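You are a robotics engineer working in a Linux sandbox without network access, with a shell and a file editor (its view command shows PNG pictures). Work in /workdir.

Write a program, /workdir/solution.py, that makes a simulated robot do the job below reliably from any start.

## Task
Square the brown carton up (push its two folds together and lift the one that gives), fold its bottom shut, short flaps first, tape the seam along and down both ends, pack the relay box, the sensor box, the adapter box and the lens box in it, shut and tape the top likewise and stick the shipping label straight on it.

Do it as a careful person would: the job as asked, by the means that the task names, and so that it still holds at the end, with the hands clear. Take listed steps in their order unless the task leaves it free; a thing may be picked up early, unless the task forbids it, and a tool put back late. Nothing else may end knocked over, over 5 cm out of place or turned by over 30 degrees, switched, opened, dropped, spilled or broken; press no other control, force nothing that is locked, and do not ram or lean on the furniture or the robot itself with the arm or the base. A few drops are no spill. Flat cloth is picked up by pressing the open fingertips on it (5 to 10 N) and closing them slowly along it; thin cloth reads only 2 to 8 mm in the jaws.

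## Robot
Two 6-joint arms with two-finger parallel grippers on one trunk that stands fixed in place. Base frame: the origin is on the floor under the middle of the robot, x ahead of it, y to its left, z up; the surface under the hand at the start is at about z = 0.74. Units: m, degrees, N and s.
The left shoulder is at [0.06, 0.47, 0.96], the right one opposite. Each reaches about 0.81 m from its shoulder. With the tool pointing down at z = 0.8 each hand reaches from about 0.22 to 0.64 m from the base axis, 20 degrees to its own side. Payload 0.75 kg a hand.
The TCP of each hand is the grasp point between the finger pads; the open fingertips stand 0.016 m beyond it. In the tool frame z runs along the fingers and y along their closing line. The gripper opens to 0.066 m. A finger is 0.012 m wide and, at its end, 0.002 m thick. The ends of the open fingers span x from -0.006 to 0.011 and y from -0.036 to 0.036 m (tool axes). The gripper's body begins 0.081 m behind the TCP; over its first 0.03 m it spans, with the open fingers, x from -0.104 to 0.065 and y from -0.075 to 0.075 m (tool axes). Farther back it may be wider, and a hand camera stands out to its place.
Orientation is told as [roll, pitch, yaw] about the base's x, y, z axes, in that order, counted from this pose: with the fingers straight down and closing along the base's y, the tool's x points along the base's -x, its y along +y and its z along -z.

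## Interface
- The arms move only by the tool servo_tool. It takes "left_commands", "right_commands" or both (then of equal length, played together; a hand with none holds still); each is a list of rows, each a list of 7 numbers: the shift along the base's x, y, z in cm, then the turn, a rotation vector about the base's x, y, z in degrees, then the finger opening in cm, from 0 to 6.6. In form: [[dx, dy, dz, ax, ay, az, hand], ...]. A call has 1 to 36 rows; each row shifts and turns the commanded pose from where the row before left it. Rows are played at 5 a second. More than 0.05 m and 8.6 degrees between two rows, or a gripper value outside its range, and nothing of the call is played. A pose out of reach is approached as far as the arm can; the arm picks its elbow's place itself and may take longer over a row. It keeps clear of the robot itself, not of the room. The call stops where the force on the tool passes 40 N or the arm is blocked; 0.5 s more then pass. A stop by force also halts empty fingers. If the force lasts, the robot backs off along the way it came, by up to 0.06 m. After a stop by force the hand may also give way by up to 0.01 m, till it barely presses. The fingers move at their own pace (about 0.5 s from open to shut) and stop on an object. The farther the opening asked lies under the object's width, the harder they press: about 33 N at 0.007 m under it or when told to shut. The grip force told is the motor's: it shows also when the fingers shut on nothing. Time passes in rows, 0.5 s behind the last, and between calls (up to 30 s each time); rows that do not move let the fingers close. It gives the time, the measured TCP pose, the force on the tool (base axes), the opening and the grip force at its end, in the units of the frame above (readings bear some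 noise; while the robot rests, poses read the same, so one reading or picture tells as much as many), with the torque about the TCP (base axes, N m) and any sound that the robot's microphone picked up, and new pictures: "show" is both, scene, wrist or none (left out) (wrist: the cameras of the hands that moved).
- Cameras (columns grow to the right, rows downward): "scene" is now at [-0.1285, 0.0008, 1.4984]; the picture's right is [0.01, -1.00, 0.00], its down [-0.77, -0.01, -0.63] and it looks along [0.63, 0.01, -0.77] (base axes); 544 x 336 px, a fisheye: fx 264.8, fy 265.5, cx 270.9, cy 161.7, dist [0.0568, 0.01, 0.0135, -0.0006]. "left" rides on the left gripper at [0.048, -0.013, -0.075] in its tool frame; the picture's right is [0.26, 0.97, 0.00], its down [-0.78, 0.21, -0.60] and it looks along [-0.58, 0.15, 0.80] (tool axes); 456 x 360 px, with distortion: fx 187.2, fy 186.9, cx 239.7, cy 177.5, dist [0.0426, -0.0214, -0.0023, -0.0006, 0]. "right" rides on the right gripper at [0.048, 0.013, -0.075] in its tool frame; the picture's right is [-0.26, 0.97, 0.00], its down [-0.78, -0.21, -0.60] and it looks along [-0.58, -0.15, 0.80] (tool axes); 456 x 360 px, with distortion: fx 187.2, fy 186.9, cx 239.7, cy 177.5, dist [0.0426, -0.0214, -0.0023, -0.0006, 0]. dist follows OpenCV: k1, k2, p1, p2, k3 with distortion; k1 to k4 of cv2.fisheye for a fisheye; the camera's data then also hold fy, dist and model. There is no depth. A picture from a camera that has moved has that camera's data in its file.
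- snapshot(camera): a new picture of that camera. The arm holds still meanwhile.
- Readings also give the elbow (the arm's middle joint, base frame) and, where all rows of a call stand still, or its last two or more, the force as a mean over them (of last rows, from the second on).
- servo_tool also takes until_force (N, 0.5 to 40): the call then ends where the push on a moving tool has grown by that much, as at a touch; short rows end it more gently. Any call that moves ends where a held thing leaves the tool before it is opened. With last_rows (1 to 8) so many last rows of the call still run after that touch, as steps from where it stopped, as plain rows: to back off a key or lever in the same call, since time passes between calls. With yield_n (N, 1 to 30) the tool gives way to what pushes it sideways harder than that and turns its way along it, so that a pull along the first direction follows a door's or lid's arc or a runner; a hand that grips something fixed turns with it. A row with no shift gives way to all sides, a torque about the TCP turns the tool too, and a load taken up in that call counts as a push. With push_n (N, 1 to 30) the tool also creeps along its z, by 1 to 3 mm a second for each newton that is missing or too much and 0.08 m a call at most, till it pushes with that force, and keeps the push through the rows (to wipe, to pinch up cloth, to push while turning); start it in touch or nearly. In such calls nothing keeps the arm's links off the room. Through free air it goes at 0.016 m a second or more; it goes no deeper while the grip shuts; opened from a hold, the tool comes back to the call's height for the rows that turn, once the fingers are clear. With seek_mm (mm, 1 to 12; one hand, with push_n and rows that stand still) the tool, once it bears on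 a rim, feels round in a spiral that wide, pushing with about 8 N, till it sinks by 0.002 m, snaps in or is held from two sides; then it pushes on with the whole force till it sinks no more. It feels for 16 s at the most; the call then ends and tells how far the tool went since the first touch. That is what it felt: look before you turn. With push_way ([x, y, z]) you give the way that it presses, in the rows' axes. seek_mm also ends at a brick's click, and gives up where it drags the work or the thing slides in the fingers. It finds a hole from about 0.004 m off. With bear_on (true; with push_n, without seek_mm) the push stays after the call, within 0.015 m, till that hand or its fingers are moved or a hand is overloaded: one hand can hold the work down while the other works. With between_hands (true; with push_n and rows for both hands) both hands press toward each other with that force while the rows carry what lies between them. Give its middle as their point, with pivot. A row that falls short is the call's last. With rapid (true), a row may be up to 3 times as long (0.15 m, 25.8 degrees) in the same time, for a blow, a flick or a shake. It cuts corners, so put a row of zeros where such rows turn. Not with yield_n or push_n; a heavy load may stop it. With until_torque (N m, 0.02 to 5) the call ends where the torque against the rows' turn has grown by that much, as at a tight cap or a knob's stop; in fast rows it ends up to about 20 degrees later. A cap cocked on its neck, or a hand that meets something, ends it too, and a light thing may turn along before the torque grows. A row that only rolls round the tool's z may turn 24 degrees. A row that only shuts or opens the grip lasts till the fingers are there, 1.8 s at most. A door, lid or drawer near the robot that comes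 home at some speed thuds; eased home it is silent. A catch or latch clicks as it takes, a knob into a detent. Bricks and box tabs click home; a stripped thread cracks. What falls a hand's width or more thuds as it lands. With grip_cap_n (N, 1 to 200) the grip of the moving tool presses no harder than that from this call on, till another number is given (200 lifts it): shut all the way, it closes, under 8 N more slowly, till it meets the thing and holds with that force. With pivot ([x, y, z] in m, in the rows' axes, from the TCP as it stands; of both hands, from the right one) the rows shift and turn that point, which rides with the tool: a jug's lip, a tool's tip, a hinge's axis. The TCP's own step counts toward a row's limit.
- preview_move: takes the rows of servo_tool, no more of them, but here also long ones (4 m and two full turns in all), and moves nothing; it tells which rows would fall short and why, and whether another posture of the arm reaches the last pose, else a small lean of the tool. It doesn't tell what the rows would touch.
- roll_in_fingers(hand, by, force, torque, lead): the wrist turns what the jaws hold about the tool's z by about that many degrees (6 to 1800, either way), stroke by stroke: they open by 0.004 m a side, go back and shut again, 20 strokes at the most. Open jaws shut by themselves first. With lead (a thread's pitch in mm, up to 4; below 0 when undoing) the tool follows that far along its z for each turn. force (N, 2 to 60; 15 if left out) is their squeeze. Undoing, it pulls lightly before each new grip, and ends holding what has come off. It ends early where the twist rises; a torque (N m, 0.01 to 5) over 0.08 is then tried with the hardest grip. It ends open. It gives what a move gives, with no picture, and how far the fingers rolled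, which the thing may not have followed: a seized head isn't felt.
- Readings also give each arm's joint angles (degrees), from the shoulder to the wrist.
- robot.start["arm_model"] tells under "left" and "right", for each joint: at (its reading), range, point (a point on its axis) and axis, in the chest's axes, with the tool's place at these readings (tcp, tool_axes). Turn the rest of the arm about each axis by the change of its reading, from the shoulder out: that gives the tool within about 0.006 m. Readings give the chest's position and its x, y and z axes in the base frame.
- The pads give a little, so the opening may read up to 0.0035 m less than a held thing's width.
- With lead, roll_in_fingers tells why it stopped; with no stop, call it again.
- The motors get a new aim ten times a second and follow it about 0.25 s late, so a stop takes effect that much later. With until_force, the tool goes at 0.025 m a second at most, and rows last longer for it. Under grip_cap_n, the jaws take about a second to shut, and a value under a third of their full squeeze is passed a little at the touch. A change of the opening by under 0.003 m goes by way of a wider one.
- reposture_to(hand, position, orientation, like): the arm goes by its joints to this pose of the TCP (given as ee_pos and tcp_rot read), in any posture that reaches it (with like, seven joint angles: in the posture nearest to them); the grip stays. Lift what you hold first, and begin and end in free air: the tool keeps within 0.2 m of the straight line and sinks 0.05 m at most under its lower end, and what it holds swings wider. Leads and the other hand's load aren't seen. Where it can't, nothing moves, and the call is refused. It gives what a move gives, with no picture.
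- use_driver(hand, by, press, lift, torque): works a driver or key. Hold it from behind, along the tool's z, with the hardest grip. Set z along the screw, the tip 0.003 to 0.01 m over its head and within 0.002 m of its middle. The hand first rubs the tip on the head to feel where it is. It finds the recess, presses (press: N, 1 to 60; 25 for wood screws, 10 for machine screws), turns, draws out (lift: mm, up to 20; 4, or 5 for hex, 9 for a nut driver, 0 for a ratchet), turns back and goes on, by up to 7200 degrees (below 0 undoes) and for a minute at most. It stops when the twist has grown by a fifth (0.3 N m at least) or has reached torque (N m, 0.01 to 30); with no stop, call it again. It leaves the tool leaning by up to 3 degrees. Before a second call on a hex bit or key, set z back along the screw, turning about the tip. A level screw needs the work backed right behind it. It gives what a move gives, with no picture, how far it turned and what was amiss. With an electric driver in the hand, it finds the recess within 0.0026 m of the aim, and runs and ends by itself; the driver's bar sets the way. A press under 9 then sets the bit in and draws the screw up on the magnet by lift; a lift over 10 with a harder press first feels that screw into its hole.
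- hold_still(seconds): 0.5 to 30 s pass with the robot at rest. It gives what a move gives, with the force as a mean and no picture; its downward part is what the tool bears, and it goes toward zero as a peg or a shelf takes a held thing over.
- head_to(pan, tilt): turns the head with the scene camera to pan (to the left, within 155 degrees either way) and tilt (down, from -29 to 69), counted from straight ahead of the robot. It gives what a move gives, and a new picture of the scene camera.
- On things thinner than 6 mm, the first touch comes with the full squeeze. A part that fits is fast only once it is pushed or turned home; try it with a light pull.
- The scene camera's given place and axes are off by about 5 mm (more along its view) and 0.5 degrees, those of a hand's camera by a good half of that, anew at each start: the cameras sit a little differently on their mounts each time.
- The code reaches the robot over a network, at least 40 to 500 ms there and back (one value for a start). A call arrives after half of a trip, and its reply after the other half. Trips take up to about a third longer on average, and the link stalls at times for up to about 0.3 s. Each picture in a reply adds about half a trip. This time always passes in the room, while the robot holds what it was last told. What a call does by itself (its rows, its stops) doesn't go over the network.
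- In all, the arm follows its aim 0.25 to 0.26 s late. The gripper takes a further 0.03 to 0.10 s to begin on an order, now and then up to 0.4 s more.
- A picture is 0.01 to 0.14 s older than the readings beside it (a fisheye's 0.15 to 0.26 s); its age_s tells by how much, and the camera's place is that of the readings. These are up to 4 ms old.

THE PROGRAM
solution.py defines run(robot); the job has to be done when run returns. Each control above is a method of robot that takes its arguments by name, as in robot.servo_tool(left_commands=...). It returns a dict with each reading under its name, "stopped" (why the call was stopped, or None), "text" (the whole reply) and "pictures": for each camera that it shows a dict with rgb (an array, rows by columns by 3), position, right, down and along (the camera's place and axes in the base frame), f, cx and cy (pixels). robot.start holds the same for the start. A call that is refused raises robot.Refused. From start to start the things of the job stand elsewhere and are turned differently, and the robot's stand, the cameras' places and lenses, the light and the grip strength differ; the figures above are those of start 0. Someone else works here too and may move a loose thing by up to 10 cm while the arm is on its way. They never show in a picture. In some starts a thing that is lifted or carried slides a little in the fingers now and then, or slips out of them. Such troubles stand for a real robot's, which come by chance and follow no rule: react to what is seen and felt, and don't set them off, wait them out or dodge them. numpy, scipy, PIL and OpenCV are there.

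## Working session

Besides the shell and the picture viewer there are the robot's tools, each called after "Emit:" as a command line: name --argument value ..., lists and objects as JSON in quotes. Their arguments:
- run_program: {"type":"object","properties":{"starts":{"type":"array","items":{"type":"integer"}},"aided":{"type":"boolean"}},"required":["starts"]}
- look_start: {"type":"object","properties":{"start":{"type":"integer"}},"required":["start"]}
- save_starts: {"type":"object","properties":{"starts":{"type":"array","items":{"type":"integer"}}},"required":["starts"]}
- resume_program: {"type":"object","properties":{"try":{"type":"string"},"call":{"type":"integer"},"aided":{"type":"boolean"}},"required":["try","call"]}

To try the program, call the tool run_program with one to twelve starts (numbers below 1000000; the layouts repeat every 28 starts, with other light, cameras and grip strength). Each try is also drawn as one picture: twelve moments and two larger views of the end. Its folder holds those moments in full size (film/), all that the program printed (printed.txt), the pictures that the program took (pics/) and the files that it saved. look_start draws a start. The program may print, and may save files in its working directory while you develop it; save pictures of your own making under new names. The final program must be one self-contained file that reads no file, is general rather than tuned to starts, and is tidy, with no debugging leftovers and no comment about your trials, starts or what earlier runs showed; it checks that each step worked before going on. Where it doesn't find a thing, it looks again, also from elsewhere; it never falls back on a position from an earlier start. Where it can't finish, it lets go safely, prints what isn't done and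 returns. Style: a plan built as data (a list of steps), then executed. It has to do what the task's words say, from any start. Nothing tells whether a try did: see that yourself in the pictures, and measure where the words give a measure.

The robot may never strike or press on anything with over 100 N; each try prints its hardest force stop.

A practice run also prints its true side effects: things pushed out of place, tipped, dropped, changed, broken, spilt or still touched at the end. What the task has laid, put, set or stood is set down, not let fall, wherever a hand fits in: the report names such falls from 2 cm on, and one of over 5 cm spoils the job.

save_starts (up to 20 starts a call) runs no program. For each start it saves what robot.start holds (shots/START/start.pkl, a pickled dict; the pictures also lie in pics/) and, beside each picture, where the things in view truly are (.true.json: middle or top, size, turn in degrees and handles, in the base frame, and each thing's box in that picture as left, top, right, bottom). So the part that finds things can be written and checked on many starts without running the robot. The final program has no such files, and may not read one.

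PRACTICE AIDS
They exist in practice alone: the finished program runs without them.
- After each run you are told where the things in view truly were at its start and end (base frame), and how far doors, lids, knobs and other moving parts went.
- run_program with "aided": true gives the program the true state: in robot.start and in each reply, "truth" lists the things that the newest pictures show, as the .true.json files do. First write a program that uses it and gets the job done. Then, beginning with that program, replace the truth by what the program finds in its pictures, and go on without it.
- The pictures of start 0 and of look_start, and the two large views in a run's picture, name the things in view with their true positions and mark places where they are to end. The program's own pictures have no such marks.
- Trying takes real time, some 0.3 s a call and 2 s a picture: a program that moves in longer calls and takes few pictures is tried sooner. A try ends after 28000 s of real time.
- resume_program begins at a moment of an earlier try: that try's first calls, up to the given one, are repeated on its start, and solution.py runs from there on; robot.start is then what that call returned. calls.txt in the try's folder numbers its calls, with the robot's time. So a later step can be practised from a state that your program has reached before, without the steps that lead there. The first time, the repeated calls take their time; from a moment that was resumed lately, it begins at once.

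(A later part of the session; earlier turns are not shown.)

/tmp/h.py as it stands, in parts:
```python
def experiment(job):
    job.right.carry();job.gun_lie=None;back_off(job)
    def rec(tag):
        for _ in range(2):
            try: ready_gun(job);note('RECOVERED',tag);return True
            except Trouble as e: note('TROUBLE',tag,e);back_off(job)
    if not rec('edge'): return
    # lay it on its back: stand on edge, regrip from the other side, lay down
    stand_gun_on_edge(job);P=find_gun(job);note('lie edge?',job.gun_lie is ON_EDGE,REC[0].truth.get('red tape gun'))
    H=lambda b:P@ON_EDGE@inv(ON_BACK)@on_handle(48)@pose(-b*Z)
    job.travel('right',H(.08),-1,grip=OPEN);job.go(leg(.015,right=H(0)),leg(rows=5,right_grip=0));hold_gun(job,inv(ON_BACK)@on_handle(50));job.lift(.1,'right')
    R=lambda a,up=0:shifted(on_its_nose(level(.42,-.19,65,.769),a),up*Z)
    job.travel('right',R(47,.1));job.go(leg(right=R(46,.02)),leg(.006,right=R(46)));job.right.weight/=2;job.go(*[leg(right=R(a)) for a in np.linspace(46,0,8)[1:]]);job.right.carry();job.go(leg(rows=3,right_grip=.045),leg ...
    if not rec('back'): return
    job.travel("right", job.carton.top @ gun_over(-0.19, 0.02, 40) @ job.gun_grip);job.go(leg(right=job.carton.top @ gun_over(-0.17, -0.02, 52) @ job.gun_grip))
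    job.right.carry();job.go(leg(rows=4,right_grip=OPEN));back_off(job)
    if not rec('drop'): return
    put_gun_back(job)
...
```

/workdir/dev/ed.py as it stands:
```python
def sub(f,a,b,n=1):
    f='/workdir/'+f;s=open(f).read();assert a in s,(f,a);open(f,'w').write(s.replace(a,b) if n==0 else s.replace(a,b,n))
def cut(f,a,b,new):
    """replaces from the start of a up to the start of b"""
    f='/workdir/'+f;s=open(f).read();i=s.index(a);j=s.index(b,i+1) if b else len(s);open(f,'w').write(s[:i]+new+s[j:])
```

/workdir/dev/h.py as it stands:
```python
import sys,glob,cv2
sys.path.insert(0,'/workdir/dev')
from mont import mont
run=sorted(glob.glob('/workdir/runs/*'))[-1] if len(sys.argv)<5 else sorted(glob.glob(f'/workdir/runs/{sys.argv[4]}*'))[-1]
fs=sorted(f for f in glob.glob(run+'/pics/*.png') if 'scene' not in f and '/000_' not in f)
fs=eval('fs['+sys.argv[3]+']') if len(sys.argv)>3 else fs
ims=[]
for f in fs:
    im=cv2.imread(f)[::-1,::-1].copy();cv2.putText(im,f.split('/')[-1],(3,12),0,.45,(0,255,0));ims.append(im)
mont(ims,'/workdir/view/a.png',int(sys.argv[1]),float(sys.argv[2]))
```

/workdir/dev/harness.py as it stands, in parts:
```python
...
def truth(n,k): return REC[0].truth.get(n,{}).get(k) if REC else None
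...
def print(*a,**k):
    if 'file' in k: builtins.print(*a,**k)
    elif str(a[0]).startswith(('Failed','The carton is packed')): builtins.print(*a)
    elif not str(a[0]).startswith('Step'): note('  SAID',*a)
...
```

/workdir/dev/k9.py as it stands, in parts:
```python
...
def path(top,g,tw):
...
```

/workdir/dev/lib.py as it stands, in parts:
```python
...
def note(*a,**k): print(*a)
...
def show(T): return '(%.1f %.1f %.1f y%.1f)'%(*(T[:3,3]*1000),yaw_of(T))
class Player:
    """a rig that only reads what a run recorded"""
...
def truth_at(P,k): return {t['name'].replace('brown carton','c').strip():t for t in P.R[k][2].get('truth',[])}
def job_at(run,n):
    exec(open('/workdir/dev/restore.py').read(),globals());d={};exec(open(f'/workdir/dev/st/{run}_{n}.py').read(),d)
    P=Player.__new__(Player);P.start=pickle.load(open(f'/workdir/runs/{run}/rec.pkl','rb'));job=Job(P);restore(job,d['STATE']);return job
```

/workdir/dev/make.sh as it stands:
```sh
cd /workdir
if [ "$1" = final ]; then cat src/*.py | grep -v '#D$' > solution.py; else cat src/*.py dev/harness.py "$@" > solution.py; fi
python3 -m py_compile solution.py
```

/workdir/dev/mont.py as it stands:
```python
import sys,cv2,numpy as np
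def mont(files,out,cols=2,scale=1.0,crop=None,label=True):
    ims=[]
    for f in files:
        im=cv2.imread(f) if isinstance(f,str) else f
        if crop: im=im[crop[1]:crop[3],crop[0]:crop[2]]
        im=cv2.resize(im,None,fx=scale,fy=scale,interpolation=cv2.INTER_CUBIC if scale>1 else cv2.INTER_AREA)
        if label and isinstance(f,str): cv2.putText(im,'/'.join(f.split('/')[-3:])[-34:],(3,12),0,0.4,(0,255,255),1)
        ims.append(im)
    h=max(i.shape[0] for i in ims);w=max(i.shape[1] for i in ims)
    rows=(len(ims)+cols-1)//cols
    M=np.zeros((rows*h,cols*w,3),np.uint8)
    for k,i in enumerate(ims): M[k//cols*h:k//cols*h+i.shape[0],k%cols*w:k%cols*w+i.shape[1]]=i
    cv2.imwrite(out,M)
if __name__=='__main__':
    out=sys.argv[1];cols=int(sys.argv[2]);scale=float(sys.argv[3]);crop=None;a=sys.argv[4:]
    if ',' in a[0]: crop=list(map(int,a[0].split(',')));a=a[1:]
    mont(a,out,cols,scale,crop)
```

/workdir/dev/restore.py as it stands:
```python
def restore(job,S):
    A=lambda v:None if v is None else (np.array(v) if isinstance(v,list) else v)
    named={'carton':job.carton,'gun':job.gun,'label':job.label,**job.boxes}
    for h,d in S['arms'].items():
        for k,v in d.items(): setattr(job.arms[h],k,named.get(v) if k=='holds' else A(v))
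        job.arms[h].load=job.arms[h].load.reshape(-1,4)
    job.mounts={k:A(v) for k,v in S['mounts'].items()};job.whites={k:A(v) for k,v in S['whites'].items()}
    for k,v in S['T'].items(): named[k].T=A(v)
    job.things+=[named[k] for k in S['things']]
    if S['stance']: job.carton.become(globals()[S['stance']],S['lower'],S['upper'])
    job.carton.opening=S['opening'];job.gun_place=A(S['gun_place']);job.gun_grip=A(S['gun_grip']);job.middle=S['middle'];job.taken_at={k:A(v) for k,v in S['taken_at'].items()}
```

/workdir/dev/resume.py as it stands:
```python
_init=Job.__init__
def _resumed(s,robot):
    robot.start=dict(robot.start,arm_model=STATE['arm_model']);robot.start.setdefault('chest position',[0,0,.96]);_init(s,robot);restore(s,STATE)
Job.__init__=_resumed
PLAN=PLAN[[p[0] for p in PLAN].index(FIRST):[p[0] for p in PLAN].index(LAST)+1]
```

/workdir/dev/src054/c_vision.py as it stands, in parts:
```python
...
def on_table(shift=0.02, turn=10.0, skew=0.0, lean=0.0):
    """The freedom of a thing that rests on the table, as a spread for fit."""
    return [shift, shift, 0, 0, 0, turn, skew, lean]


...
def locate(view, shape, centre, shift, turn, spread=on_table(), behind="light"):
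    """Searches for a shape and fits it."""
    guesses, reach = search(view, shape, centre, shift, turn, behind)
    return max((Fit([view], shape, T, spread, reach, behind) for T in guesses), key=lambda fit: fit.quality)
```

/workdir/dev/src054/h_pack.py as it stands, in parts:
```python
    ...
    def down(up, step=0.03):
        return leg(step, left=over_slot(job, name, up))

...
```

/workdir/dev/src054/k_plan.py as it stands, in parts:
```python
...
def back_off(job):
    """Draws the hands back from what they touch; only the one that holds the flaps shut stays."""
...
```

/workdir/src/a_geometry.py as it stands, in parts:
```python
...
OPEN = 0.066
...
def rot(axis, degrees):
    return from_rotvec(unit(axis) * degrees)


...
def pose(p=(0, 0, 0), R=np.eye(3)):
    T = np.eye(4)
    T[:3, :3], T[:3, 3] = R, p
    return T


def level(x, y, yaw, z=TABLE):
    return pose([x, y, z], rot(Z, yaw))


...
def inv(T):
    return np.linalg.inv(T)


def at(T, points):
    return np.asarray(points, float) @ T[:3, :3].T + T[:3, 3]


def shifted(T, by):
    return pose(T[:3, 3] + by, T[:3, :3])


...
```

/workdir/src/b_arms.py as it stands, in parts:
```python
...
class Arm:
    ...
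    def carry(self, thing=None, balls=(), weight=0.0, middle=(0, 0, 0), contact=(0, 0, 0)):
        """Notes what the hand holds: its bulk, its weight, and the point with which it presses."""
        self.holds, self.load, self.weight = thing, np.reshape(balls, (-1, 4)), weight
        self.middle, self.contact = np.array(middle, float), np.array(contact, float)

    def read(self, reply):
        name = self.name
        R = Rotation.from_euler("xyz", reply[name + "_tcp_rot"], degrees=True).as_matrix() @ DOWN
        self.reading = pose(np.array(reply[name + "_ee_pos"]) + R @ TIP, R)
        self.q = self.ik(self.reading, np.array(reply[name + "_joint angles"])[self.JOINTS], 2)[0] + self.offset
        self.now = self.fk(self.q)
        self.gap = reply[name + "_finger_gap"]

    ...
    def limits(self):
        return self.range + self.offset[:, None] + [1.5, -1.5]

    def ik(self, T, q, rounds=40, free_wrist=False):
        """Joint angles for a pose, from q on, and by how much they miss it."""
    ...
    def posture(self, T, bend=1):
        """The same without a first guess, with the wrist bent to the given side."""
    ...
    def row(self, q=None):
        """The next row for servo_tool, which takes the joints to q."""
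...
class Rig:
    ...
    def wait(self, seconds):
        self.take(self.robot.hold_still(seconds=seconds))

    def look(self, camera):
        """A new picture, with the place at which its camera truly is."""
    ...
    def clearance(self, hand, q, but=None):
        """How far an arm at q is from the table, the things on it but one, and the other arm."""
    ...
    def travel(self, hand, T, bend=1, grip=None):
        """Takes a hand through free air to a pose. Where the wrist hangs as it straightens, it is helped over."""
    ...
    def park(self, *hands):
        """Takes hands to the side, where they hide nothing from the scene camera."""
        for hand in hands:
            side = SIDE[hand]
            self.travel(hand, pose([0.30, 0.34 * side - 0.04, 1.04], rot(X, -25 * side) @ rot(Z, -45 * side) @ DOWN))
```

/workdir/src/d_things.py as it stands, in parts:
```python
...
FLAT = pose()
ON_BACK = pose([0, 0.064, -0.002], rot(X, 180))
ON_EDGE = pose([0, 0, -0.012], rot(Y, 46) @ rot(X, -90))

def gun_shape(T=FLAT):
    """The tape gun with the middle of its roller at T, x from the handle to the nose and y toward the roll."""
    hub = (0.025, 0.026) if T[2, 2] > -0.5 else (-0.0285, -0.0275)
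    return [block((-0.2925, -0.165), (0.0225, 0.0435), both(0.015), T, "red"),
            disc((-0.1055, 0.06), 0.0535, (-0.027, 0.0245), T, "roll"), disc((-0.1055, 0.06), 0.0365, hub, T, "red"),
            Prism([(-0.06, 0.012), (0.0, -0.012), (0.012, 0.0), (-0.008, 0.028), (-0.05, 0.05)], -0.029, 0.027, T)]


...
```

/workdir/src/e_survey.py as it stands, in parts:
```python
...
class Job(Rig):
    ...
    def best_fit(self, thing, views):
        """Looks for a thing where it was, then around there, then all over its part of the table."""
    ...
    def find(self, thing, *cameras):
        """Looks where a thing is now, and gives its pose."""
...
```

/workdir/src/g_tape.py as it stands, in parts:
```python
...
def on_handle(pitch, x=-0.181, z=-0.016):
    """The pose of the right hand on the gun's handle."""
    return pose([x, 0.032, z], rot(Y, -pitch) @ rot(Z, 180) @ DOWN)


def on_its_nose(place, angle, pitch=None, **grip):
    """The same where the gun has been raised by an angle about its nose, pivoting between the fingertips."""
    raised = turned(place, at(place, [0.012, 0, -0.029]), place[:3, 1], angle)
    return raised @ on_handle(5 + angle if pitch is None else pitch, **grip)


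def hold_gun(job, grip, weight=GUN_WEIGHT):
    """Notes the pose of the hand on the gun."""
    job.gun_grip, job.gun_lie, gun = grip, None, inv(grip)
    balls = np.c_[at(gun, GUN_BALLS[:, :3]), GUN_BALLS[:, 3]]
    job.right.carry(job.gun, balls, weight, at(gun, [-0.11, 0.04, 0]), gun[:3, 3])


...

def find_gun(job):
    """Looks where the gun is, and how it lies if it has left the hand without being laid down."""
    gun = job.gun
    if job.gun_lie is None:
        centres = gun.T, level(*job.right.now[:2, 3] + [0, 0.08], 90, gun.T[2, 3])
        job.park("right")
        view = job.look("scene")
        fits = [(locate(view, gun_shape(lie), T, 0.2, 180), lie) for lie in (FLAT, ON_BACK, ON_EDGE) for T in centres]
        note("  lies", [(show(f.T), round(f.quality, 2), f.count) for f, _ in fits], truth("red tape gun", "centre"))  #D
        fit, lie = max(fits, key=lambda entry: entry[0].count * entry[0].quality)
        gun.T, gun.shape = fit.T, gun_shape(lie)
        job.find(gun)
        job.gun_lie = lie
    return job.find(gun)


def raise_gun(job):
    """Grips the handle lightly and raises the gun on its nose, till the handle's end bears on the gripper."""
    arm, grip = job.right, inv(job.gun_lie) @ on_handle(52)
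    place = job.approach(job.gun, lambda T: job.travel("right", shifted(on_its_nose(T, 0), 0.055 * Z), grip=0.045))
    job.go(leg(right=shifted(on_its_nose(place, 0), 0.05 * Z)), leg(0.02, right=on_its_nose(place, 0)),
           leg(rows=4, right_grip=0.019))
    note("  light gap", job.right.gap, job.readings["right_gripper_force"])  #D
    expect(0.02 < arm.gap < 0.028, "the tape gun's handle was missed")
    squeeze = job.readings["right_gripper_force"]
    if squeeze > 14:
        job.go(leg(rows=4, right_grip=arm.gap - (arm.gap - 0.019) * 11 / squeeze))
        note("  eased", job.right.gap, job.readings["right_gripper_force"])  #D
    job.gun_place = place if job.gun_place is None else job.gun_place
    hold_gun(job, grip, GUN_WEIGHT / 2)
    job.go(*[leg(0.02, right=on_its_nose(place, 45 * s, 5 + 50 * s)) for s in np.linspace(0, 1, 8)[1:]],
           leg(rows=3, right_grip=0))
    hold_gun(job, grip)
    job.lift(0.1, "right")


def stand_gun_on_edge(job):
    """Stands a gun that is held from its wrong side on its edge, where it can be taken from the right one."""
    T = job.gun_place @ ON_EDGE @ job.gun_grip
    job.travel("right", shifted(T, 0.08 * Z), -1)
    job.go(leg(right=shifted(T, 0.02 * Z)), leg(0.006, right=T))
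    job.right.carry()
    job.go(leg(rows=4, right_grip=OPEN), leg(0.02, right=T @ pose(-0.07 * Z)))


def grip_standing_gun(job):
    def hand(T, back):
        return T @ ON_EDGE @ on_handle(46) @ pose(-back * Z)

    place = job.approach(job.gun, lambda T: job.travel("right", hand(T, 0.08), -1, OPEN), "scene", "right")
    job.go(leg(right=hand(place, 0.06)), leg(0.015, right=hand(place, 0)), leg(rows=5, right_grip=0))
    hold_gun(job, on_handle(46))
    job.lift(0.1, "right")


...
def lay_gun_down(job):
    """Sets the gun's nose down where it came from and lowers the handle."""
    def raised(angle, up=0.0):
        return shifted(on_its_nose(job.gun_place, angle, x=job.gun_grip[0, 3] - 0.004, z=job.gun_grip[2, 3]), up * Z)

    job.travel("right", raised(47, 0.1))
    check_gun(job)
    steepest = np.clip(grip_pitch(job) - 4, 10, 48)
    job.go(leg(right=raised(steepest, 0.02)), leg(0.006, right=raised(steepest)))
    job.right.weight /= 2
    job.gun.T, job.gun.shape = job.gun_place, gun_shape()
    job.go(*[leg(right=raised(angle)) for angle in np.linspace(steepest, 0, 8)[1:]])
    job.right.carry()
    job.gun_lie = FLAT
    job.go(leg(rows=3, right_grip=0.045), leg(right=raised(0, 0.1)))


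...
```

View /tmp/a.png

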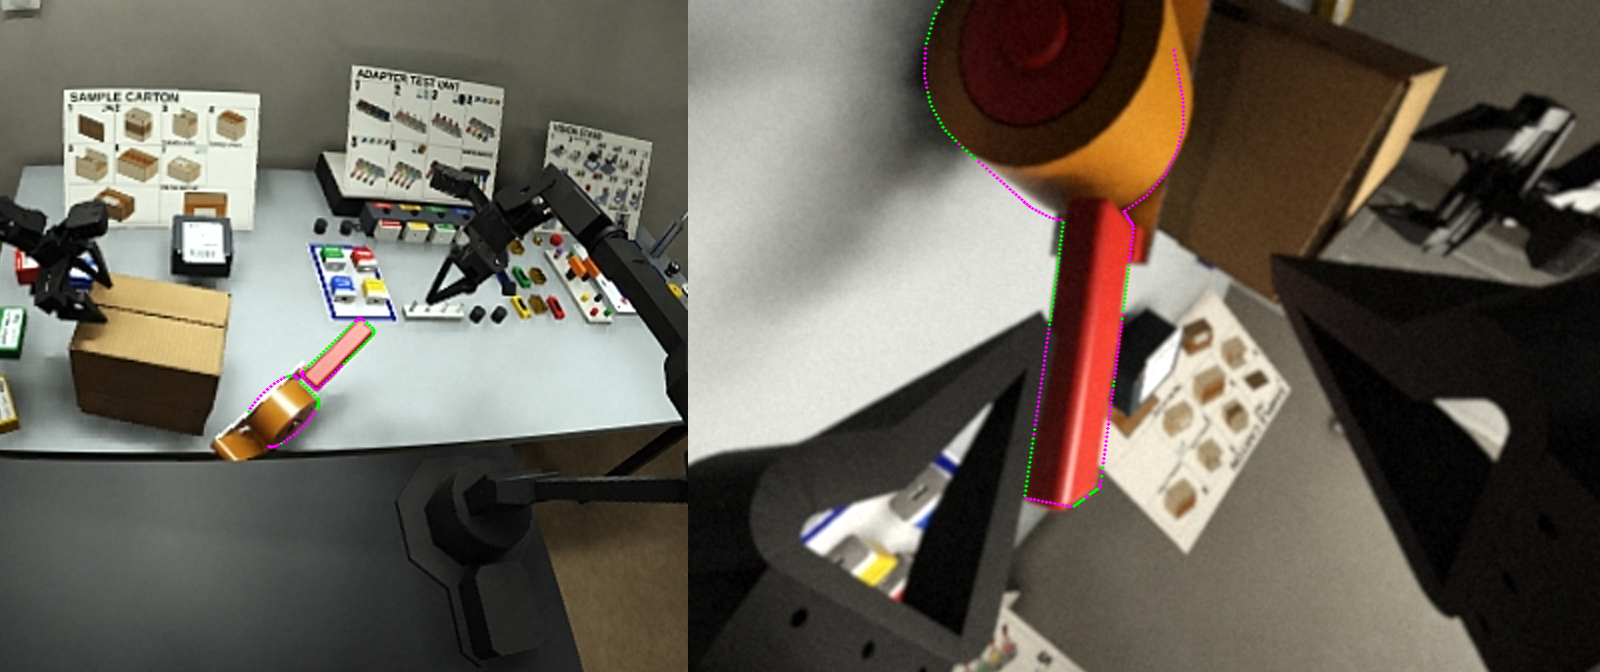

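```bash
cd /workdir; python3 - <<'E'
import sys;sys.path.insert(0,'dev')
from ed import *
sub('src/d_things.py','ON_EDGE = pose([0, 0, -0.012], rot(Y, 46) @ rot(X, -90))','ON_EDGE = pose([0, 0, 0.0245], rot(Y, 46) @ rot(X, -90)) @ pose([0.1055, -0.06, 0])')
cut('src/g_tape.py','def find_gun(job):','def raise_gun','''def gun_rests(job, T, lie):
    """Notes where and how the gun rests. Standing on its edge, it is free to rock on its roll."""
    gun, job.gun_lie = job.gun, lie
    gun.T, gun.shape = T, gun_shape(lie)
    gun.spread, gun.behind = ([0.02, 0.02, 0, 0, 15, 10, 0, 0], None) if lie is ON_EDGE else (on_table(), "light")


def find_gun(job):
    """Looks where the gun is, and how it lies if it has left the hand without being laid down."""
    if job.gun_lie is None:
        centres = job.gun_place, level(*job.right.now[:2, 3] + [0, 0.08], 90, job.gun_place[2, 3])
        job.park("right")
        view, fits = job.look("scene"), []
        for T, lie in itertools.product(centres, (FLAT, ON_BACK, ON_EDGE)):
            gun_rests(job, T, lie)
            fits.append((locate(view, job.gun.shape, T, 0.2, 180, job.gun.spread), lie))
        note("  lies", [(show(f.T), round(float(f.quality), 2), f.count) for f, _ in fits], truth("red tape gun", "centre"))  #D
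        fit, lie = max(fits, key=lambda entry: entry[0].count * entry[0].quality)
        gun_rests(job, fit.T, lie)
    try:
        return job.find(job.gun)
    except Trouble:
        job.gun_lie = FLAT if job.gun_place is None else None
        raise


''')
sub('src/g_tape.py','T = job.gun_place @ ON_EDGE @ job.gun_grip','T = job.gun_place @ pose([-0.115, 0.02, 0]) @ ON_EDGE @ job.gun_grip')
sub('src/g_tape.py','''    job.gun.T, job.gun.shape = job.gun_place, gun_shape()
''','')
sub('src/g_tape.py','''    job.right.carry()
    job.gun_lie = FLAT
''','''    job.right.carry()
    gun_rests(job, job.gun_place, FLAT)
''')
E
cat > /tmp/t.py <<'E'
exec(open('/workdir/dev/lib.py').read())
job=job_at('054_start72',109)
P=Player('055_start72');job.robot=P
def V(k):
    for j in range(1,k): job.readings.update(P.R[j][2])
    P.k=k;return job.look(P.R[k][1]['camera'])
for ks in ((4,8,9),(22,28,29)):
    v=V(ks[0]);fits=[]
    for T,lie in itertools.product((job.gun_place,level(.35,-.22,90,.769)),(FLAT,ON_BACK,ON_EDGE)):
        gun_rests(job,T,lie);fits.append((locate(v,job.gun.shape,T,.2,180,job.gun.spread),lie))
    print([(round(float(f.quality),2),f.count) for f,_ in fits])
    fit,lie=max(fits,key=lambda e:e[0].count*e[0].quality);gun_rests(job,fit.T,lie)
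    t=truth_at(P,ks[2])['red tape gun']
    for vs in ([v],[V(ks[1]),V(ks[2])]):
        f=job.best_fit(job.gun,vs);job.gun.T=f.T;G=f.T@ON_EDGE
        print(round(f.quality,2),f.count,at(G,[-.1415,.0495,0])-t['centre'],at(G,[-.229,.033,0])-t['handles'][0],G[:3,0])
E
python3 /tmp/t.py
```

```text
[(0.24, 21), (0.11, 9), (0.32, 20), (0.27, 24), (0.33, 31), (0.74, 79)]
0.78 127 [0.0083 0.0064 0.0009] [ 0.0042  0.0115 -0.0012] [-0.5197  0.7277 -0.4476]
0.48 262 [ 0.0139  0.0026 -0.0009] [ 0.0077  0.0078 -0.0013] [-0.4941  0.7324 -0.4684]
[(0.12, 10), (0.11, 9), (0.32, 20), (0.26, 25), (0.31, 30), (0.82, 108)]
0.71 110 [0.0073 0.0064 0.0013] [ 0.0034  0.0109 -0.0004] [-0.6721  0.5859 -0.4527]
0.54 262 [ 0.0117  0.0034 -0.0007] [ 0.0069  0.0065 -0.0028] [-0.6587  0.6045 -0.448 ]
```

```bash
cd /workdir; sed -i 's/job.right.carry();job.gun_lie=None;back_off(job)/job.right.carry();job.gun_lie=None;job.label_turn=None;back_off(job)/' /tmp/h.py; sh dev/make.sh dev/restore.py dev/st/054_start72_109.py /tmp/h.py dev/resume.py; grep held runs/054_start58/log.txt | head -5
```

```text
#110   held [-178.   32.  -12.] g52 tw-0.4 q0.66 gap21.7 [-5. -4. -2.]
#114   held [-179.   32.  -13.] g51 tw0.3 q0.70 gap21.7 [-6. -5. -1.]
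#118   held [-179.   32.  -14.] g52 tw-1.2 q0.68 gap21.7 [-6. -3. -1.]
#127   held [-180.   32.  -12.] g52 tw-0.0 q0.65 gap21.7 [-6. -5. -2.]
#163   held [-180.   32.  -12.] g52 tw-0.4 q0.68 gap21.7 [-6. -4. -2.]
```

Emit:
resume_program --try "054_start72" --call 109 --aided true

```text
start 72: the program ran to its end; ended at 315 s after 8 calls; force stops 0; side effects: ship carton back bottom is still touched; ship carton front bottom is still touched; ship gun is still touched; picture: runs/056_start72/film.png
truly, at the start (base frame, m): relay box middle [0.465, 0.231, 0.755], turned 0.0 degrees; brown carton inside top [0.394, 0.018, 0.818], turned -118.0 degrees; sensor box middle [0.311, 0.225, 0.756], turned 22.0 degrees; adapter box middle [0.615, 0.098, 0.757], turned -100.0 degrees; lens box middle [0.632, 0.215, 0.762], turned 11.0 degrees; shipping label middle [0.65, -0.138, 0.815], turned -93.0 degrees; brown carton back bottom flap middle [0.283, -0.092, 0.751], turned to 0.0 degrees (shut 90.0, open 0.0); brown carton back wall middle [0.361, -0.135, 0.751], turned to 178.0 degrees (shut 90.0, open 0.0); brown carton front bottom flap middle [0.355, 0.039, 0.742], turned to 0.0 degrees (shut 90.0, open 0.0); brown carton left bottom flap middle [0.373, 0.064, 0.748], turned to 0.0 degrees (shut 90.0, open 0.0); brown carton left wall middle [0.447, 0.024, 0.748], turned to 2.0 degrees (shut 90.0, open 0.0); brown carton back top flap middle [0.44, -0.177, 0.751], turned to 0.0 degrees (shut 90.0, open 0.0); brown carton front top flap middle [0.511, -0.045, 0.742], turned to 0.0 degrees (shut 90.0, open 0.0); brown carton left top flap middle [0.522, -0.017, 0.748], turned to 0.0 degrees (shut 90.0, open 0.0); red tape gun middle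 [0.459, -0.313, 0.769], turned 5.0 degrees
truly, at the end (base frame, m): brown carton middle [0.301, -0.05, 0.866], turned -89.0 degrees; relay box middle [0.465, 0.231, 0.755], turned 0.0 degrees; brown carton inside top [0.378, -0.049, 0.911], turned -89.0 degrees; sensor box middle [0.311, 0.225, 0.756], turned 22.0 degrees; adapter box middle [0.615, 0.098, 0.757], turned -100.0 degrees; lens box middle [0.632, 0.215, 0.762], turned 11.0 degrees; shipping label middle [0.65, -0.138, 0.815], turned -93.0 degrees; brown carton left bottom flap middle [0.379, 0.023, 0.913], turned to 90.0 degrees (shut 90.0, open 0.0); brown carton left wall middle [0.377, 0.061, 0.866], turned to 92.4 degrees (shut 90.0, open 0.0); red tape gun middle [0.276, -0.403, 1.0], turned -172.0 degrees; brown carton back bottom flap middle [0.416, -0.042, 0.917], turned to 90.3 degrees (shut 90.0, open 0.0); brown carton front bottom flap middle [0.339, -0.05, 0.917], turned to 90.3 degrees (shut 90.0, open 0.0); brown carton back wall middle [0.454, -0.042, 0.866], turned to 87.6 degrees (shut 90.0, open 0.0); brown carton left top flap middle [0.377, 0.061, 0.781], turned to -0.0 degrees (shut 90.0, open 0.0); brown carton right bottom flap middle [0.377, -0.115, 0.913], turned to 90.0 degrees (shut 90.0, open 0.0); brown carton front top flap middle [0.302, -0.05, 0.778], turned to 1.1 degrees (shut 90.0, open 0.0)
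truly, parts that move: brown carton back bottom flap turns from 90 (shut) to 0 (open) degrees: 0 at the start, 0 to 90.3 on the way, 90.3 at the end; brown carton back wall turns from 90 (shut) to 0 (open) degrees: 178 at the start, 87.6 to 178 on the way, 87.6 at the end; brown carton front bottom flap turns from 90 (shut) to 0 (open) degrees: 0 at the start, 0 to 90.3 on the way, 90.3 at the end; brown carton left bottom flap turns from 90 (shut) to 0 (open) degrees: 0 at the start, 0 to 90 on the way, 90 at the end; brown carton left wall turns from 90 (shut) to 0 (open) degrees: 2 at the start, 2 to 92.4 on the way, 92.4 at the end; brown carton back top flap turns from 90 (shut) to 0 (open) degrees: 0 at the start, 0 to 0 on the way, 0 at the end; brown carton front top flap turns from 90 (shut) to 0 (open) degrees: 0 at the start, 0 to 1.2 on the way, 1.1 at the end; brown carton left top flap turns from 90 (shut) to 0 (open) degrees: 0 at the start, 0 to 0 on the way, -0 at the end
The carton is packed, taped and labelled.
```

```bash
cd /workdir; cat runs/056_start72/log.txt | cut -c1-330 | head -90
```

```text
#0 == x t=0 22:19:17
#2 resync right [0.095 0.819] [  4. -14. 128.  27.  67. -51.] [  0. -22. 117.  25.  86. -47.]
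#4   lies [('(547.5 -242.1 769.0 y126.4)', 0.14, 12), ('(595.6 -545.3 769.0 y173.6)', 0.15, 8), ('(423.1 -536.0 769.0 y169.5)', 0.34, 27), ('(555.6 -236.3 769.0 y124.4)', 0.15, 12), ('(275.4 -461.2 769.0 y163.6)', 0.19, 15), ('(351.6 -495.7 769.0 y163.5)', 0.32, 30)] [0.275, -0.403, 0.997]
#5   see tape gun (384.8 -515.1 775.2 y162.6) q0.62 n65 err [ 219. -198.] -25
#5 look again for tape gun
#7   see tape gun (385.7 -516.0 774.8 y162.7) q0.60 n64 err [ 219. -199.] -25
#7 IK travel right 0.2333 [ -34.   63.   28. -119. -107.  132.]
#7 TROUBLE edge the right hand cannot reach where it has to go
#8   see tape gun (383.3 -514.1 776.9 y161.5) q0.57 n56 err [ 214. -199.] -26
#8 IK travel right 0.2508 [ -34.   65.   24. -116. -107.  136.]
#8 TROUBLE edge the right hand cannot reach where it has to go
#8 END t=310 22:20:21
```

```bash
cd /workdir; python3 - <<'E'
s=open('/tmp/h.py').read()
s=s.replace("job.right.carry();job.gun_lie=None;job.label_turn=None;back_off(job)","""job.gun_lie=None;job.label_turn=None;job.wait(.5)
    if not .017<job.right.gap<.028: job.right.carry();back_off(job)
    else: hold_gun(job,job.gun_grip);note('still held')""")
open('/tmp/h.py','w').write(s)
E
sh dev/make.sh dev/restore.py dev/st/054_start72_109.py /tmp/h.py dev/resume.py; grep -n "#10[5-9]\|#11[0-2]" runs/054_start72/log.txt | cut -c1-200; sed -n 105,112p runs/054_start72/calls.txt | cut -c1-200
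```

```text
54:#106   held [-181.   32.   -8.] g52 tw-0.1 q0.76 gap21.8 [11.  3. -5.]
55:#108   see carton (386.8 -42.6 740.0 y1.2) q0.92 n163 err [9. 6.] 0 bb:90 bt:1 bw:88 fb:90 lb:90 lt:-0 lw:92 rb:90
56:#109   ! ['heard: thud', 'stopped in row 5 (right hand): the held thing left the tool; the commanded pose is now the measured one']
57:#109 TROUBLE stopped in row 5 (right hand): the held thing left the tool
58:#109   SAID Trouble: stopped in row 5 (right hand): the held thing left the tool.
59:#111   see tape gun (391.8 -168.3 769.0 y113.6) q0.34 n29 
60:#111 look again for tape gun
105 281.4 s servo_tool
106 281.8 s snapshot
107 289.2 s servo_tool
108 289.7 s snapshot
109 293.3 s servo_tool
110 295.2 s servo_tool
111 295.7 s snapshot
112 301.6 s servo_tool
```

Emit:
resume_program --try "054_start72" --call 109 --aided true

```text
start 72: the program crashed; ended at 297 s after 3 calls; force stops 0; side effects: ship carton back bottom is still touched; ship carton front bottom is still touched; ship gun is still touched; picture: runs/057_start72/film.png
truly, at the start (base frame, m): relay box middle [0.465, 0.231, 0.755], turned 0.0 degrees; brown carton inside top [0.394, 0.018, 0.818], turned -118.0 degrees; sensor box middle [0.311, 0.225, 0.756], turned 22.0 degrees; adapter box middle [0.615, 0.098, 0.757], turned -100.0 degrees; lens box middle [0.632, 0.215, 0.762], turned 11.0 degrees; shipping label middle [0.65, -0.138, 0.815], turned -93.0 degrees; brown carton back bottom flap middle [0.283, -0.092, 0.751], turned to 0.0 degrees (shut 90.0, open 0.0); brown carton back wall middle [0.361, -0.135, 0.751], turned to 178.0 degrees (shut 90.0, open 0.0); brown carton front bottom flap middle [0.355, 0.039, 0.742], turned to 0.0 degrees (shut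 90.0, open 0.0); brown carton left bottom flap middle [0.373, 0.064, 0.748], turned to 0.0 degrees (shut 90.0, open 0.0); brown carton left wall middle [0.447, 0.024, 0.748], turned to 2.0 degrees (shut 90.0, open 0.0); brown carton back top flap middle [0.44, -0.177, 0.751], turned to 0.0 degrees (shut 90.0, open 0.0); brown carton front top flap middle [0.511, -0.045, 0.742], turned to 0.0 degrees (shut 90.0, open 0.0); brown carton left top flap middle [0.522, -0.017, 0.748], turned to 0.0 degrees (shut 90.0, open 0.0); red tape gun middle [0.459, -0.313, 0.769], turned 5.0 degrees
truly, at the end (base frame, m): brown carton middle [0.301, -0.05, 0.866], turned -89.0 degrees; relay box middle [0.465, 0.231, 0.755], turned 0.0 degrees; brown carton inside top [0.378, -0.049, 0.911], turned -89.0 degrees; sensor box middle [0.311, 0.225, 0.756], turned 22.0 degrees; adapter box middle [0.615, 0.098, 0.757], turned -100.0 degrees; lens box middle [0.632, 0.215, 0.762], turned 11.0 degrees; shipping label middle [0.65, -0.138, 0.815], turned -93.0 degrees; brown carton left bottom flap middle [0.379, 0.023, 0.913], turned to 90.0 degrees (shut 90.0, open 0.0); brown carton left wall middle [0.377, 0.061, 0.866], turned to 92.4 degrees (shut 90.0, open 0.0); red tape gun middle [0.515, -0.333, 0.865], turned 59.0 degrees; brown carton back bottom flap middle [0.416, -0.042, 0.917], turned to 90.3 degrees (shut 90.0, open 0.0); brown carton front bottom flap middle [0.339, -0.049, 0.917], turned to 90.3 degrees (shut 90.0, open 0.0); brown carton back wall middle [0.454, -0.042, 0.866], turned to 87.6 degrees (shut 90.0, open 0.0); brown carton left top flap middle [0.377, 0.061, 0.781], turned to -0.0 degrees (shut 90.0, open 0.0); power adapter middle [0.59, -0.428,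 0.756], turned -93.0 degrees; brown carton front top flap middle [0.302, -0.05, 0.778], turned to 1.1 degrees (shut 90.0, open 0.0)
truly, parts that move: brown carton back bottom flap turns from 90 (shut) to 0 (open) degrees: 0 at the start, 0 to 90.3 on the way, 90.3 at the end; brown carton back wall turns from 90 (shut) to 0 (open) degrees: 178 at the start, 87.6 to 178 on the way, 87.6 at the end; brown carton front bottom flap turns from 90 (shut) to 0 (open) degrees: 0 at the start, 0 to 90.3 on the way, 90.3 at the end; brown carton left bottom flap turns from 90 (shut) to 0 (open) degrees: 0 at the start, 0 to 90 on the way, 90 at the end; brown carton left wall turns from 90 (shut) to 0 (open) degrees: 2 at the start, 2 to 92.4 on the way, 92.4 at the end; brown carton back top flap turns from 90 (shut) to 0 (open) degrees: 0 at the start, 0 to 0 on the way, 0 at the end; brown carton front top flap turns from 90 (shut) to 0 (open) degrees: 0 at the start, 0 to 1.2 on the way, 1.1 at the end; brown carton left top flap turns from 90 (shut) to 0 (open) degrees: 0 at the start, 0 to 0 on the way, -0 at the end
 raise Strayed("a hand could not follow its way")
<run_path>.Strayed: a hand could not follow its way

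During handling of the above exception, another exception occurred:

Traceback (most recent call last):
  File "solution.py", line 481, in reposture
    self.take(self.robot.reposture_to(hand=hand, position=T[:3, 3].tolist(), orientation=angles.tolist(),
              ~~~~~~~~~~~~~~~~~~~~~~~^^^^^^^^^^^^^^^^^^^^^^^^^^^^^^^^^^^^^^^^^^^^^^^^^^^^^^^^^^^^^^^^^^^^
  File "solution.py", line 2085, in call
    r=dict(getattr(s._r,name)(**kw));s.n+=1;s.clock=r.get('clock',s.clock)
           ~~~~~~~~~~~~~~~~~~^^^^^^
Refused: it found no way there; nothing moved

The above exception was the direct cause of the following exception:

Traceback (most recent call last):
  File "solution.py", line 2132, in run
    def run(robot): _run(Rec(robot));note('END t=%.0f'%REC[0].clock,time.strftime('%X'))
                    ~~~~^^^^^^^^^^^^
  File "solution.py", line 2060, in run
    if not attempt(job, step, *arguments):
           ~~~~~~~^^^^^^^^^^^^^^^^^^^^^^^
  File "solution.py", line 2166, in attempt
    def attempt(job,step,*a): step(job,*a);return True
                              ~~~~^^^^^^^^
  File "solution.py", line 2155, in experiment
    stand_gun_on_edge(job);P=find_gun(job);note('lie edge?',job.gun_lie is ON_EDGE,REC[0].truth.get('red tape gun'))
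    ~~~~~~~~~~~~~~~~~^^^^^
  File "solution.py", line 1461, in stand_gun_on_edge
    job.travel("right", shifted(T, 0.08 * Z), -1)
    ~~~~~~~~~~^^^^^^^^^^^^^^^^^^^^^^^^^^^^^^^^^^^
  File "solution.py", line 467, in travel
    self.reposture(hand, next((point for point in ahead if point[4] * bend > 20), q))
    ~~~~~~~~~~~~~~^^^^^^^^^^^^^^^^^^^^^^^^^^^^^^^^^^^^^^^^^^^^^^^^^^^^^^^^^^^^^^^^^^^
  File "solution.py", line 484, in reposture
    raise Trouble(f"the {hand} arm cannot get into its posture") from refusal
<run_path>.Trouble: the right arm cannot get into its posture
```

```bash
cd /workdir; cat runs/057_start72/log.txt | cut -c1-330 | head -90
```

```text
#0 == x t=0 22:21:49
#1 still held
#1 RECOVERED edge
#2   ! ['right hand out of reach, approached as far as the arm can: row 7 (row 7: joint 4 at its end (1 is at the shoulder); short by 0.015 m and 7.0 degrees)']
#2 resync strayed right [ 12.   9. 130. 169.  15. -96.] [ 41.  14. 110. 118. -69.  -5.]
```

```bash
cd /workdir; cat > /tmp/t.py <<'E'
exec(open('/workdir/dev/lib.py').read())
job=job_at('054_start72',109);a=job.right
print(show(job.gun_place), a.posture(shifted(on_its_nose(job.gun_place,45),.1*Z))[0].round())
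for y in (-.25,-.31):
 for yaw in range(-180,180,30):
    P=level(.45,y,yaw,.769);row=[]
    for K in (inv(ON_BACK)@on_handle(52),on_handle(46)):
        for b in (1,-1):
            q,m=a.posture(P@ON_EDGE@K,b);row.append('%-32s'%(q.round().astype(int).tolist() if m<.002 else '-'))
    print(y,yaw,*row)
E
python3 /tmp/t.py
```

```text
(619.2 -352.9 769.0 y2.6) [  19.   17.   78.   -1.   80. -164.]
-0.25 -180 -                                -                                [9, 50, 66, 51, 97, -71]         [9, 50, 66, -129, -97, 109]     
-0.25 -150 -                                -                                -                                -                               
-0.25 -120 [48, 51, 61, -46, 100, 68]       [48, 51, 61, 134, -100, -112]    -                                -                               
-0.25 -90 [54, 35, 92, -59, 74, 66]        [54, 35, 92, 121, -74, -114]     -                                -                               
-0.25 -60 [54, 22, 118, -81, 49, 71]       [54, 22, 118, 99, -49, -109]     -                                -                               
-0.25 -30 [44, 11, 136, -131, 29, 93]      [44, 11, 136, 49, -28, -87]      [51, 47, 71, -39, 107, -167]     [50, 47, 71, 141, -107, 13]     
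-0.25 0 [23, 9, 140, 135, 29, 149]       [23, 9, 140, -45, -29, -31]      [55, 32, 100, -55, 82, -171]     [55, 32, 100, 125, -82, 9]      
-0.25 30 [8, 16, 127, 81, 52, 168]        [8, 16, 127, -99, -52, -12]      [53, 19, 125, -80, 58, -168]     [53, 19, 125, 100, -58, 12]     
-0.25 60 [4, 29, 104, 55, 76, 170]        [4, 29, 104, -125, -76, -10]     [39, 11, 140, -129, 37, -152]    [39, 11, 140, 51, -37, 28]      
-0.25 90 [8, 43, 76, 40, 101, 165]        [8, 43, 76, -140, -101, -15]     [17, 12, 138, 148, 32, -108]     [17, 12, 138, -32, -32, 72]     
-0.25 120 -                                -                                [5, 21, 121, 91, 48, -80]        [5, 21, 121, -89, -48, 100]     
-0.25 150 -                                -                                [4, 34, 96, 64, 71, -72]         [4, 34, 96, -116, -71, 108]     
-0.31 -180 -                                -                                [3, 48, 68, 47, 101, -76]        [3, 48, 68, -133, -100, 104]    
-0.31 -150 [36, 57, 49, -38, 115, 77]       -                                -                                -                               
-0.31 -120 [44, 42, 78, -48, 91, 71]        [44, 42, 78, 132, -91, -109]     -                                -                               
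-0.31 -90 [49, 28, 105, -63, 67, 70]       [49, 28, 105, 117, -67, -110]    -                                -                               
-0.31 -60 [48, 16, 128, -90, 45, 77]       [47, 16, 128, 90, -45, -103]     -                                -                               
-0.31 -30 [34, 6, 144, -152, 28, 106]      [34, 6, 144, 28, -28, -74]       [46, 39, 86, -41, 98, -165]      [46, 39, 86, 139, -98, 15]      
-0.31 0 [10, 7, 144, 119, 35, 154]       [10, 7, 144, -61, -35, -26]      [50, 26, 113, -59, 75, -168]     [50, 26, 113, 121, -75, 12]     
-0.31 30 [-3, 16, 128, 74, 58, 166]       [-3, 16, 128, -106, -58, -14]    [45, 14, 135, -89, 53, -163]     [45, 14, 135, 91, -53, 17]      
-0.31 60 [-4, 29, 104, 50, 81, 166]       [-4, 29, 104, -130, -81, -14]    [27, 7, 147, -148, 35, -142]     [27, 7, 146, 32, -35, 38]       
-0.31 90 [1, 43, 77, 35, 104, 160]        [1, 43, 77, -145, -104, -20]     [4, 11, 141, 131, 37, -101]      [4, 11, 141, -49, -37, 79]      
-0.31 120 -                                -                                [-5, 21, 121, 84, 54, -81]       [-5, 21, 121, -96, -54, 99]     
-0.31 150 -                                -                                [-3, 34, 96, 60, 77, -75]        [-3, 34, 96, -120, -77, 105]    
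```

```bash
cd /workdir; python3 - <<'E'
import sys;sys.path.insert(0,'dev')
from ed import *
sub('src/g_tape.py','job.travel("right", shifted(T, 0.08 * Z), -1)','job.travel("right", shifted(T, 0.08 * Z))')
sub('src/g_tape.py','hand(T, 0.08), -1, OPEN), "scene", "right")','hand(T, 0.08), grip=OPEN), "scene", "right")')
sub('src/g_tape.py','T = job.gun_place @ pose([-0.115, 0.02, 0]) @ ON_EDGE @ job.gun_grip','T = level(*at(job.gun_place, [-0.14, 0.06, 0])[:2], 30, job.gun_place[2, 3]) @ ON_EDGE @ job.gun_grip')
s=open('/tmp/h.py').read().replace("H(.08),-1,grip","H(.08),grip")
s=s.replace("""    stand_gun_on_edge(job);P=find_gun(job);note('lie edge?',job.gun_lie is ON_EDGE,REC[0].truth.get('red tape gun'))
""","""    stand_gun_on_edge(job)
    if not rec('edge2'): return
    stand_gun_on_edge(job);P=find_gun(job);note('lie edge?',job.gun_lie is ON_EDGE,REC[0].truth.get('red tape gun'))
""")
open('/tmp/h.py','w').write(s)
E
sh dev/make.sh dev/restore.py dev/st/054_start72_109.py /tmp/h.py dev/resume.py
```

```text
(no output)
```

Emit:
resume_program --try "054_start72" --call 109 --aided true

```text
start 72: the program ran to its end; ended at 351 s after 22 calls; force stops 2, the hardest at 68 N; side effects: ship carton back bottom is still touched; ship carton front bottom is still touched; picture: runs/058_start72/film.png
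truly, at the start (base frame, m): relay box middle [0.465, 0.231, 0.755], turned 0.0 degrees; brown carton inside top [0.394, 0.018, 0.818], turned -118.0 degrees; sensor box middle [0.311, 0.225, 0.756], turned 22.0 degrees; adapter box middle [0.615, 0.098, 0.757], turned -100.0 degrees; lens box middle [0.632, 0.215, 0.762], turned 11.0 degrees; shipping label middle [0.65, -0.138, 0.815], turned -93.0 degrees; brown carton back bottom flap middle [0.283, -0.092, 0.751], turned to 0.0 degrees (shut 90.0, open 0.0); brown carton back wall middle [0.361, -0.135, 0.751], turned to 178.0 degrees (shut 90.0, open 0.0); brown carton front bottom flap middle [0.355, 0.039, 0.742], turned to 0.0 degrees (shut 90.0, open 0.0); brown carton left bottom flap middle [0.373, 0.064, 0.748], turned to 0.0 degrees (shut 90.0, open 0.0); brown carton left wall middle [0.447, 0.024, 0.748], turned to 2.0 degrees (shut 90.0, open 0.0); brown carton back top flap middle [0.44, -0.177, 0.751], turned to 0.0 degrees (shut 90.0, open 0.0); brown carton front top flap middle [0.511, -0.045, 0.742], turned to 0.0 degrees (shut 90.0, open 0.0); brown carton left top flap middle [0.522, -0.017, 0.748], turned to 0.0 degrees (shut 90.0, open 0.0); red tape gun middle [0.459, -0.313, 0.769], turned 5.0 degrees
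truly, at the end (base frame, m): brown carton middle [0.303, -0.051, 0.866], turned -89.0 degrees; relay box middle [0.465, 0.231, 0.755], turned 0.0 degrees; brown carton inside top [0.379, -0.051, 0.911], turned -89.0 degrees; sensor box middle [0.311, 0.225, 0.756], turned 22.0 degrees; adapter box middle [0.615, 0.098, 0.757], turned -100.0 degrees; lens box middle [0.632, 0.215, 0.762], turned 11.0 degrees; shipping label middle [0.65, -0.138, 0.815], turned -93.0 degrees; brown carton left bottom flap middle [0.38, 0.021, 0.914], turned to 89.5 degrees (shut 90.0, open 0.0); brown carton left wall middle [0.378, 0.059, 0.866], turned to 92.4 degrees (shut 90.0, open 0.0); brown carton back bottom flap middle [0.418, -0.044, 0.923], turned to 81.7 degrees (shut 90.0, open 0.0); brown carton front bottom flap middle [0.34, -0.051, 0.921], turned to 83.5 degrees (shut 90.0, open 0.0); brown carton back wall middle [0.456, -0.043, 0.866], turned to 87.6 degrees (shut 90.0, open 0.0); red tape gun middle [0.426, -0.393, 0.789], turned 83.0 degrees; brown carton left top flap middle [0.378, 0.059, 0.782], turned to -0.0 degrees (shut 90.0, open 0.0); brown carton front top flap middle [0.303, -0.051, 0.778], turned to 0.2 degrees (shut 90.0, open 0.0); cartridge fuse middle [0.527, -0.568, 0.762], turned -90.0 degrees
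truly, parts that move: brown carton back bottom flap turns from 90 (shut) to 0 (open) degrees: 0 at the start, 0 to 90.3 on the way, 81.7 at the end; brown carton back wall turns from 90 (shut) to 0 (open) degrees: 178 at the start, 87.6 to 178 on the way, 87.6 at the end; brown carton front bottom flap turns from 90 (shut) to 0 (open) degrees: 0 at the start, 0 to 90.3 on the way, 83.5 at the end; brown carton left bottom flap turns from 90 (shut) to 0 (open) degrees: 0 at the start, 0 to 90 on the way, 89.5 at the end; brown carton left wall turns from 90 (shut) to 0 (open) degrees: 2 at the start, 2 to 92.4 on the way, 92.4 at the end; brown carton back top flap turns from 90 (shut) to 0 (open) degrees: 0 at the start, 0 to 0 on the way, 0 at the end; brown carton front top flap turns from 90 (shut) to 0 (open) degrees: 0 at the start, 0 to 1.2 on the way, 0.2 at the end; brown carton left top flap turns from 90 (shut) to 0 (open) degrees: 0 at the start, 0 to 0 on the way, -0 at the end
The carton is packed, taped and labelled.
```

```bash
cd /workdir; cat runs/058_start72/log.txt | cut -c1-330 | head -120
```

```text
#0 == x t=0 22:24:00
#1 still held
#1 RECOVERED edge
#1 route right 16 -15 0.005 [0.032 0.027]
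#2   ! ['right hand out of reach, approached as far as the arm can: row 20 (row 20: joint 6 at its end (1 is at the shoulder); short by 0.004 m and 1.0 degrees']
#3   ! ['right hand out of reach, approached as far as the arm can: row 1 (row 1: joint 6 at its end (1 is at the shoulder); short by 0.029 m and 5.0 degrees)']
#3 resync strayed right [ 34.  11. 129. -75.  41. 173.] [ 42.   1. 128. -76.  47. 171.]
#5 IK right 0.023 [ 42.   6. 130. -82.  46. 173.]
#6 IK right 0.0659 [ 44.  11. 133. -88.  47. 173.]
#9   lies [('(536.5 -335.2 769.0 y48.2)', 0.63, 58), ('(549.2 -335.1 769.0 y45.8)', 0.36, 32), ('(775.4 -148.0 769.0 y-158.2)', 0.23, 19), ('(534.8 -332.6 769.0 y49.0)', 0.64, 59), ('(546.6 -331.4 769.0 y47.0)', 0.36, 32), ('(400.2 -361.8 769.0 y-111.1)', 0.48, 48)] [0.377, -0.402, 0.789]
#10   see tape gun (537.1 -337.2 769.0 y47.6) q0.61 n56 err [28. -6.] -23
#12   see tape gun (537.1 -336.2 769.0 y48.0) q0.62 n53 err [29. -6.] -23
#13   ! ['stopped in row 4 (right hand): the force on the tool passed its limit at 68 N (the readings are from after the stop); the commanded pose is now the me']
#13 TROUBLE edge2 stopped in row 4 (right hand): the force on the tool passed its limit at 68 N
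#16   see tape gun (554.4 -330.1 769.0 y49.0) q0.60 n55 err [28. -5.] -23
#17 resync right [0.012 3.913] [  1.  14. 121.   6.  45. 128.] [  1.  14. 122.   6.  41. 128.]
#19   see tape gun (557.8 -323.6 769.0 y51.7) q0.58 n50 err [28. -7.] -23
#20   ! ['stopped in row 4 (right hand): the force on the tool passed its limit at 61 N (the readings are from after the stop); the commanded pose is now the me']
#20 TROUBLE edge2 stopped in row 4 (right hand): the force on the tool passed its limit at 61 N
#22 END t=351 22:26:12
```

```bash
cd /workdir; cat > /tmp/t.py <<'E'
exec(open('/workdir/dev/lib.py').read())
job=job_at('054_start72',109);a=job.right
out=[]
for x in (.38,.44,.5):
 for y in (-.25,-.3):
  for yaw in range(-60,100,10):
    P=level(x,y,yaw,.769);ms=[];qs=[]
    for K in (inv(ON_BACK)@on_handle(52),on_handle(46)):
        T=P@ON_EDGE@K;q,m=a.posture(T);qs.append(q.round().astype(int).tolist())
        for U in (T,shifted(T,.08*Z),T@pose(-.08*Z)):
            r,m=a.ik(U,q);L=a.limits()
            ms.append(-99 if m>.002 else min((r-L[:,0]).min(),(L[:,1]-r).min(),r[4]-15,(a.clearance('right',r)-.005)*1000 if 0 else 99))
    out.append((round(min(ms)),x,y,yaw,qs))
for o in sorted(out,reverse=True)[:14]: print(o)
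E
python3 /tmp/t.py; python3 dev/mont.py /tmp/a.png 2 1.3 $(ls runs/058_start72/pics/*_scene.png | tail -5 | head -2)
```

```text
(9, 0.38, -0.3, 90, [[2, 32, 99, 35, 95, 155], [9, 3, 154, 142, 39, -110]])
(9, 0.38, -0.3, -30, [[48, 0, 153, -134, 34, 100], [53, 34, 97, -36, 98, -157]])
(4, 0.44, -0.3, 90, [[2, 41, 81, 36, 102, 160], [7, 10, 142, 135, 36, -103]])
(3, 0.38, -0.25, -20, [[50, 3, 150, -144, 31, 103], [59, 36, 93, -39, 98, -160]])
(2, 0.44, -0.25, 90, [[8, 42, 79, 39, 100, 164], [18, 11, 140, 150, 32, -109]])
(2, 0.38, -0.25, -30, [[56, 6, 145, -120, 36, 92], [57, 40, 85, -34, 104, -158]])
(2, 0.38, -0.3, -40, [[54, 4, 148, -112, 40, 91], [51, 37, 90, -30, 104, -154]])
(1, 0.44, -0.3, 80, [[0, 36, 90, 40, 95, 162], [13, 8, 146, 161, 34, -116]])
(1, 0.44, -0.3, -30, [[37, 6, 144, -146, 29, 103], [48, 39, 86, -40, 99, -164]])
(1, 0.38, -0.25, 90, [[9, 32, 97, 40, 92, 159], [23, 4, 152, 161, 36, -117]])
(0, 0.38, -0.3, 70, [[-2, 24, 114, 46, 82, 159], [29, 0, 159, -162, 38, -133]])
(-2, 0.44, -0.3, 70, [[-2, 32, 98, 46, 87, 164], [22, 7, 148, -171, 34, -130]])
(-2, 0.38, -0.25, 80, [[7, 28, 105, 45, 86, 161], [32, 3, 153, -171, 36, -130]])
(-2, 0.38, -0.3, 80, [[0, 28, 106, 40, 89, 157], [18, 1, 158, 169, 38, -121]])
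```

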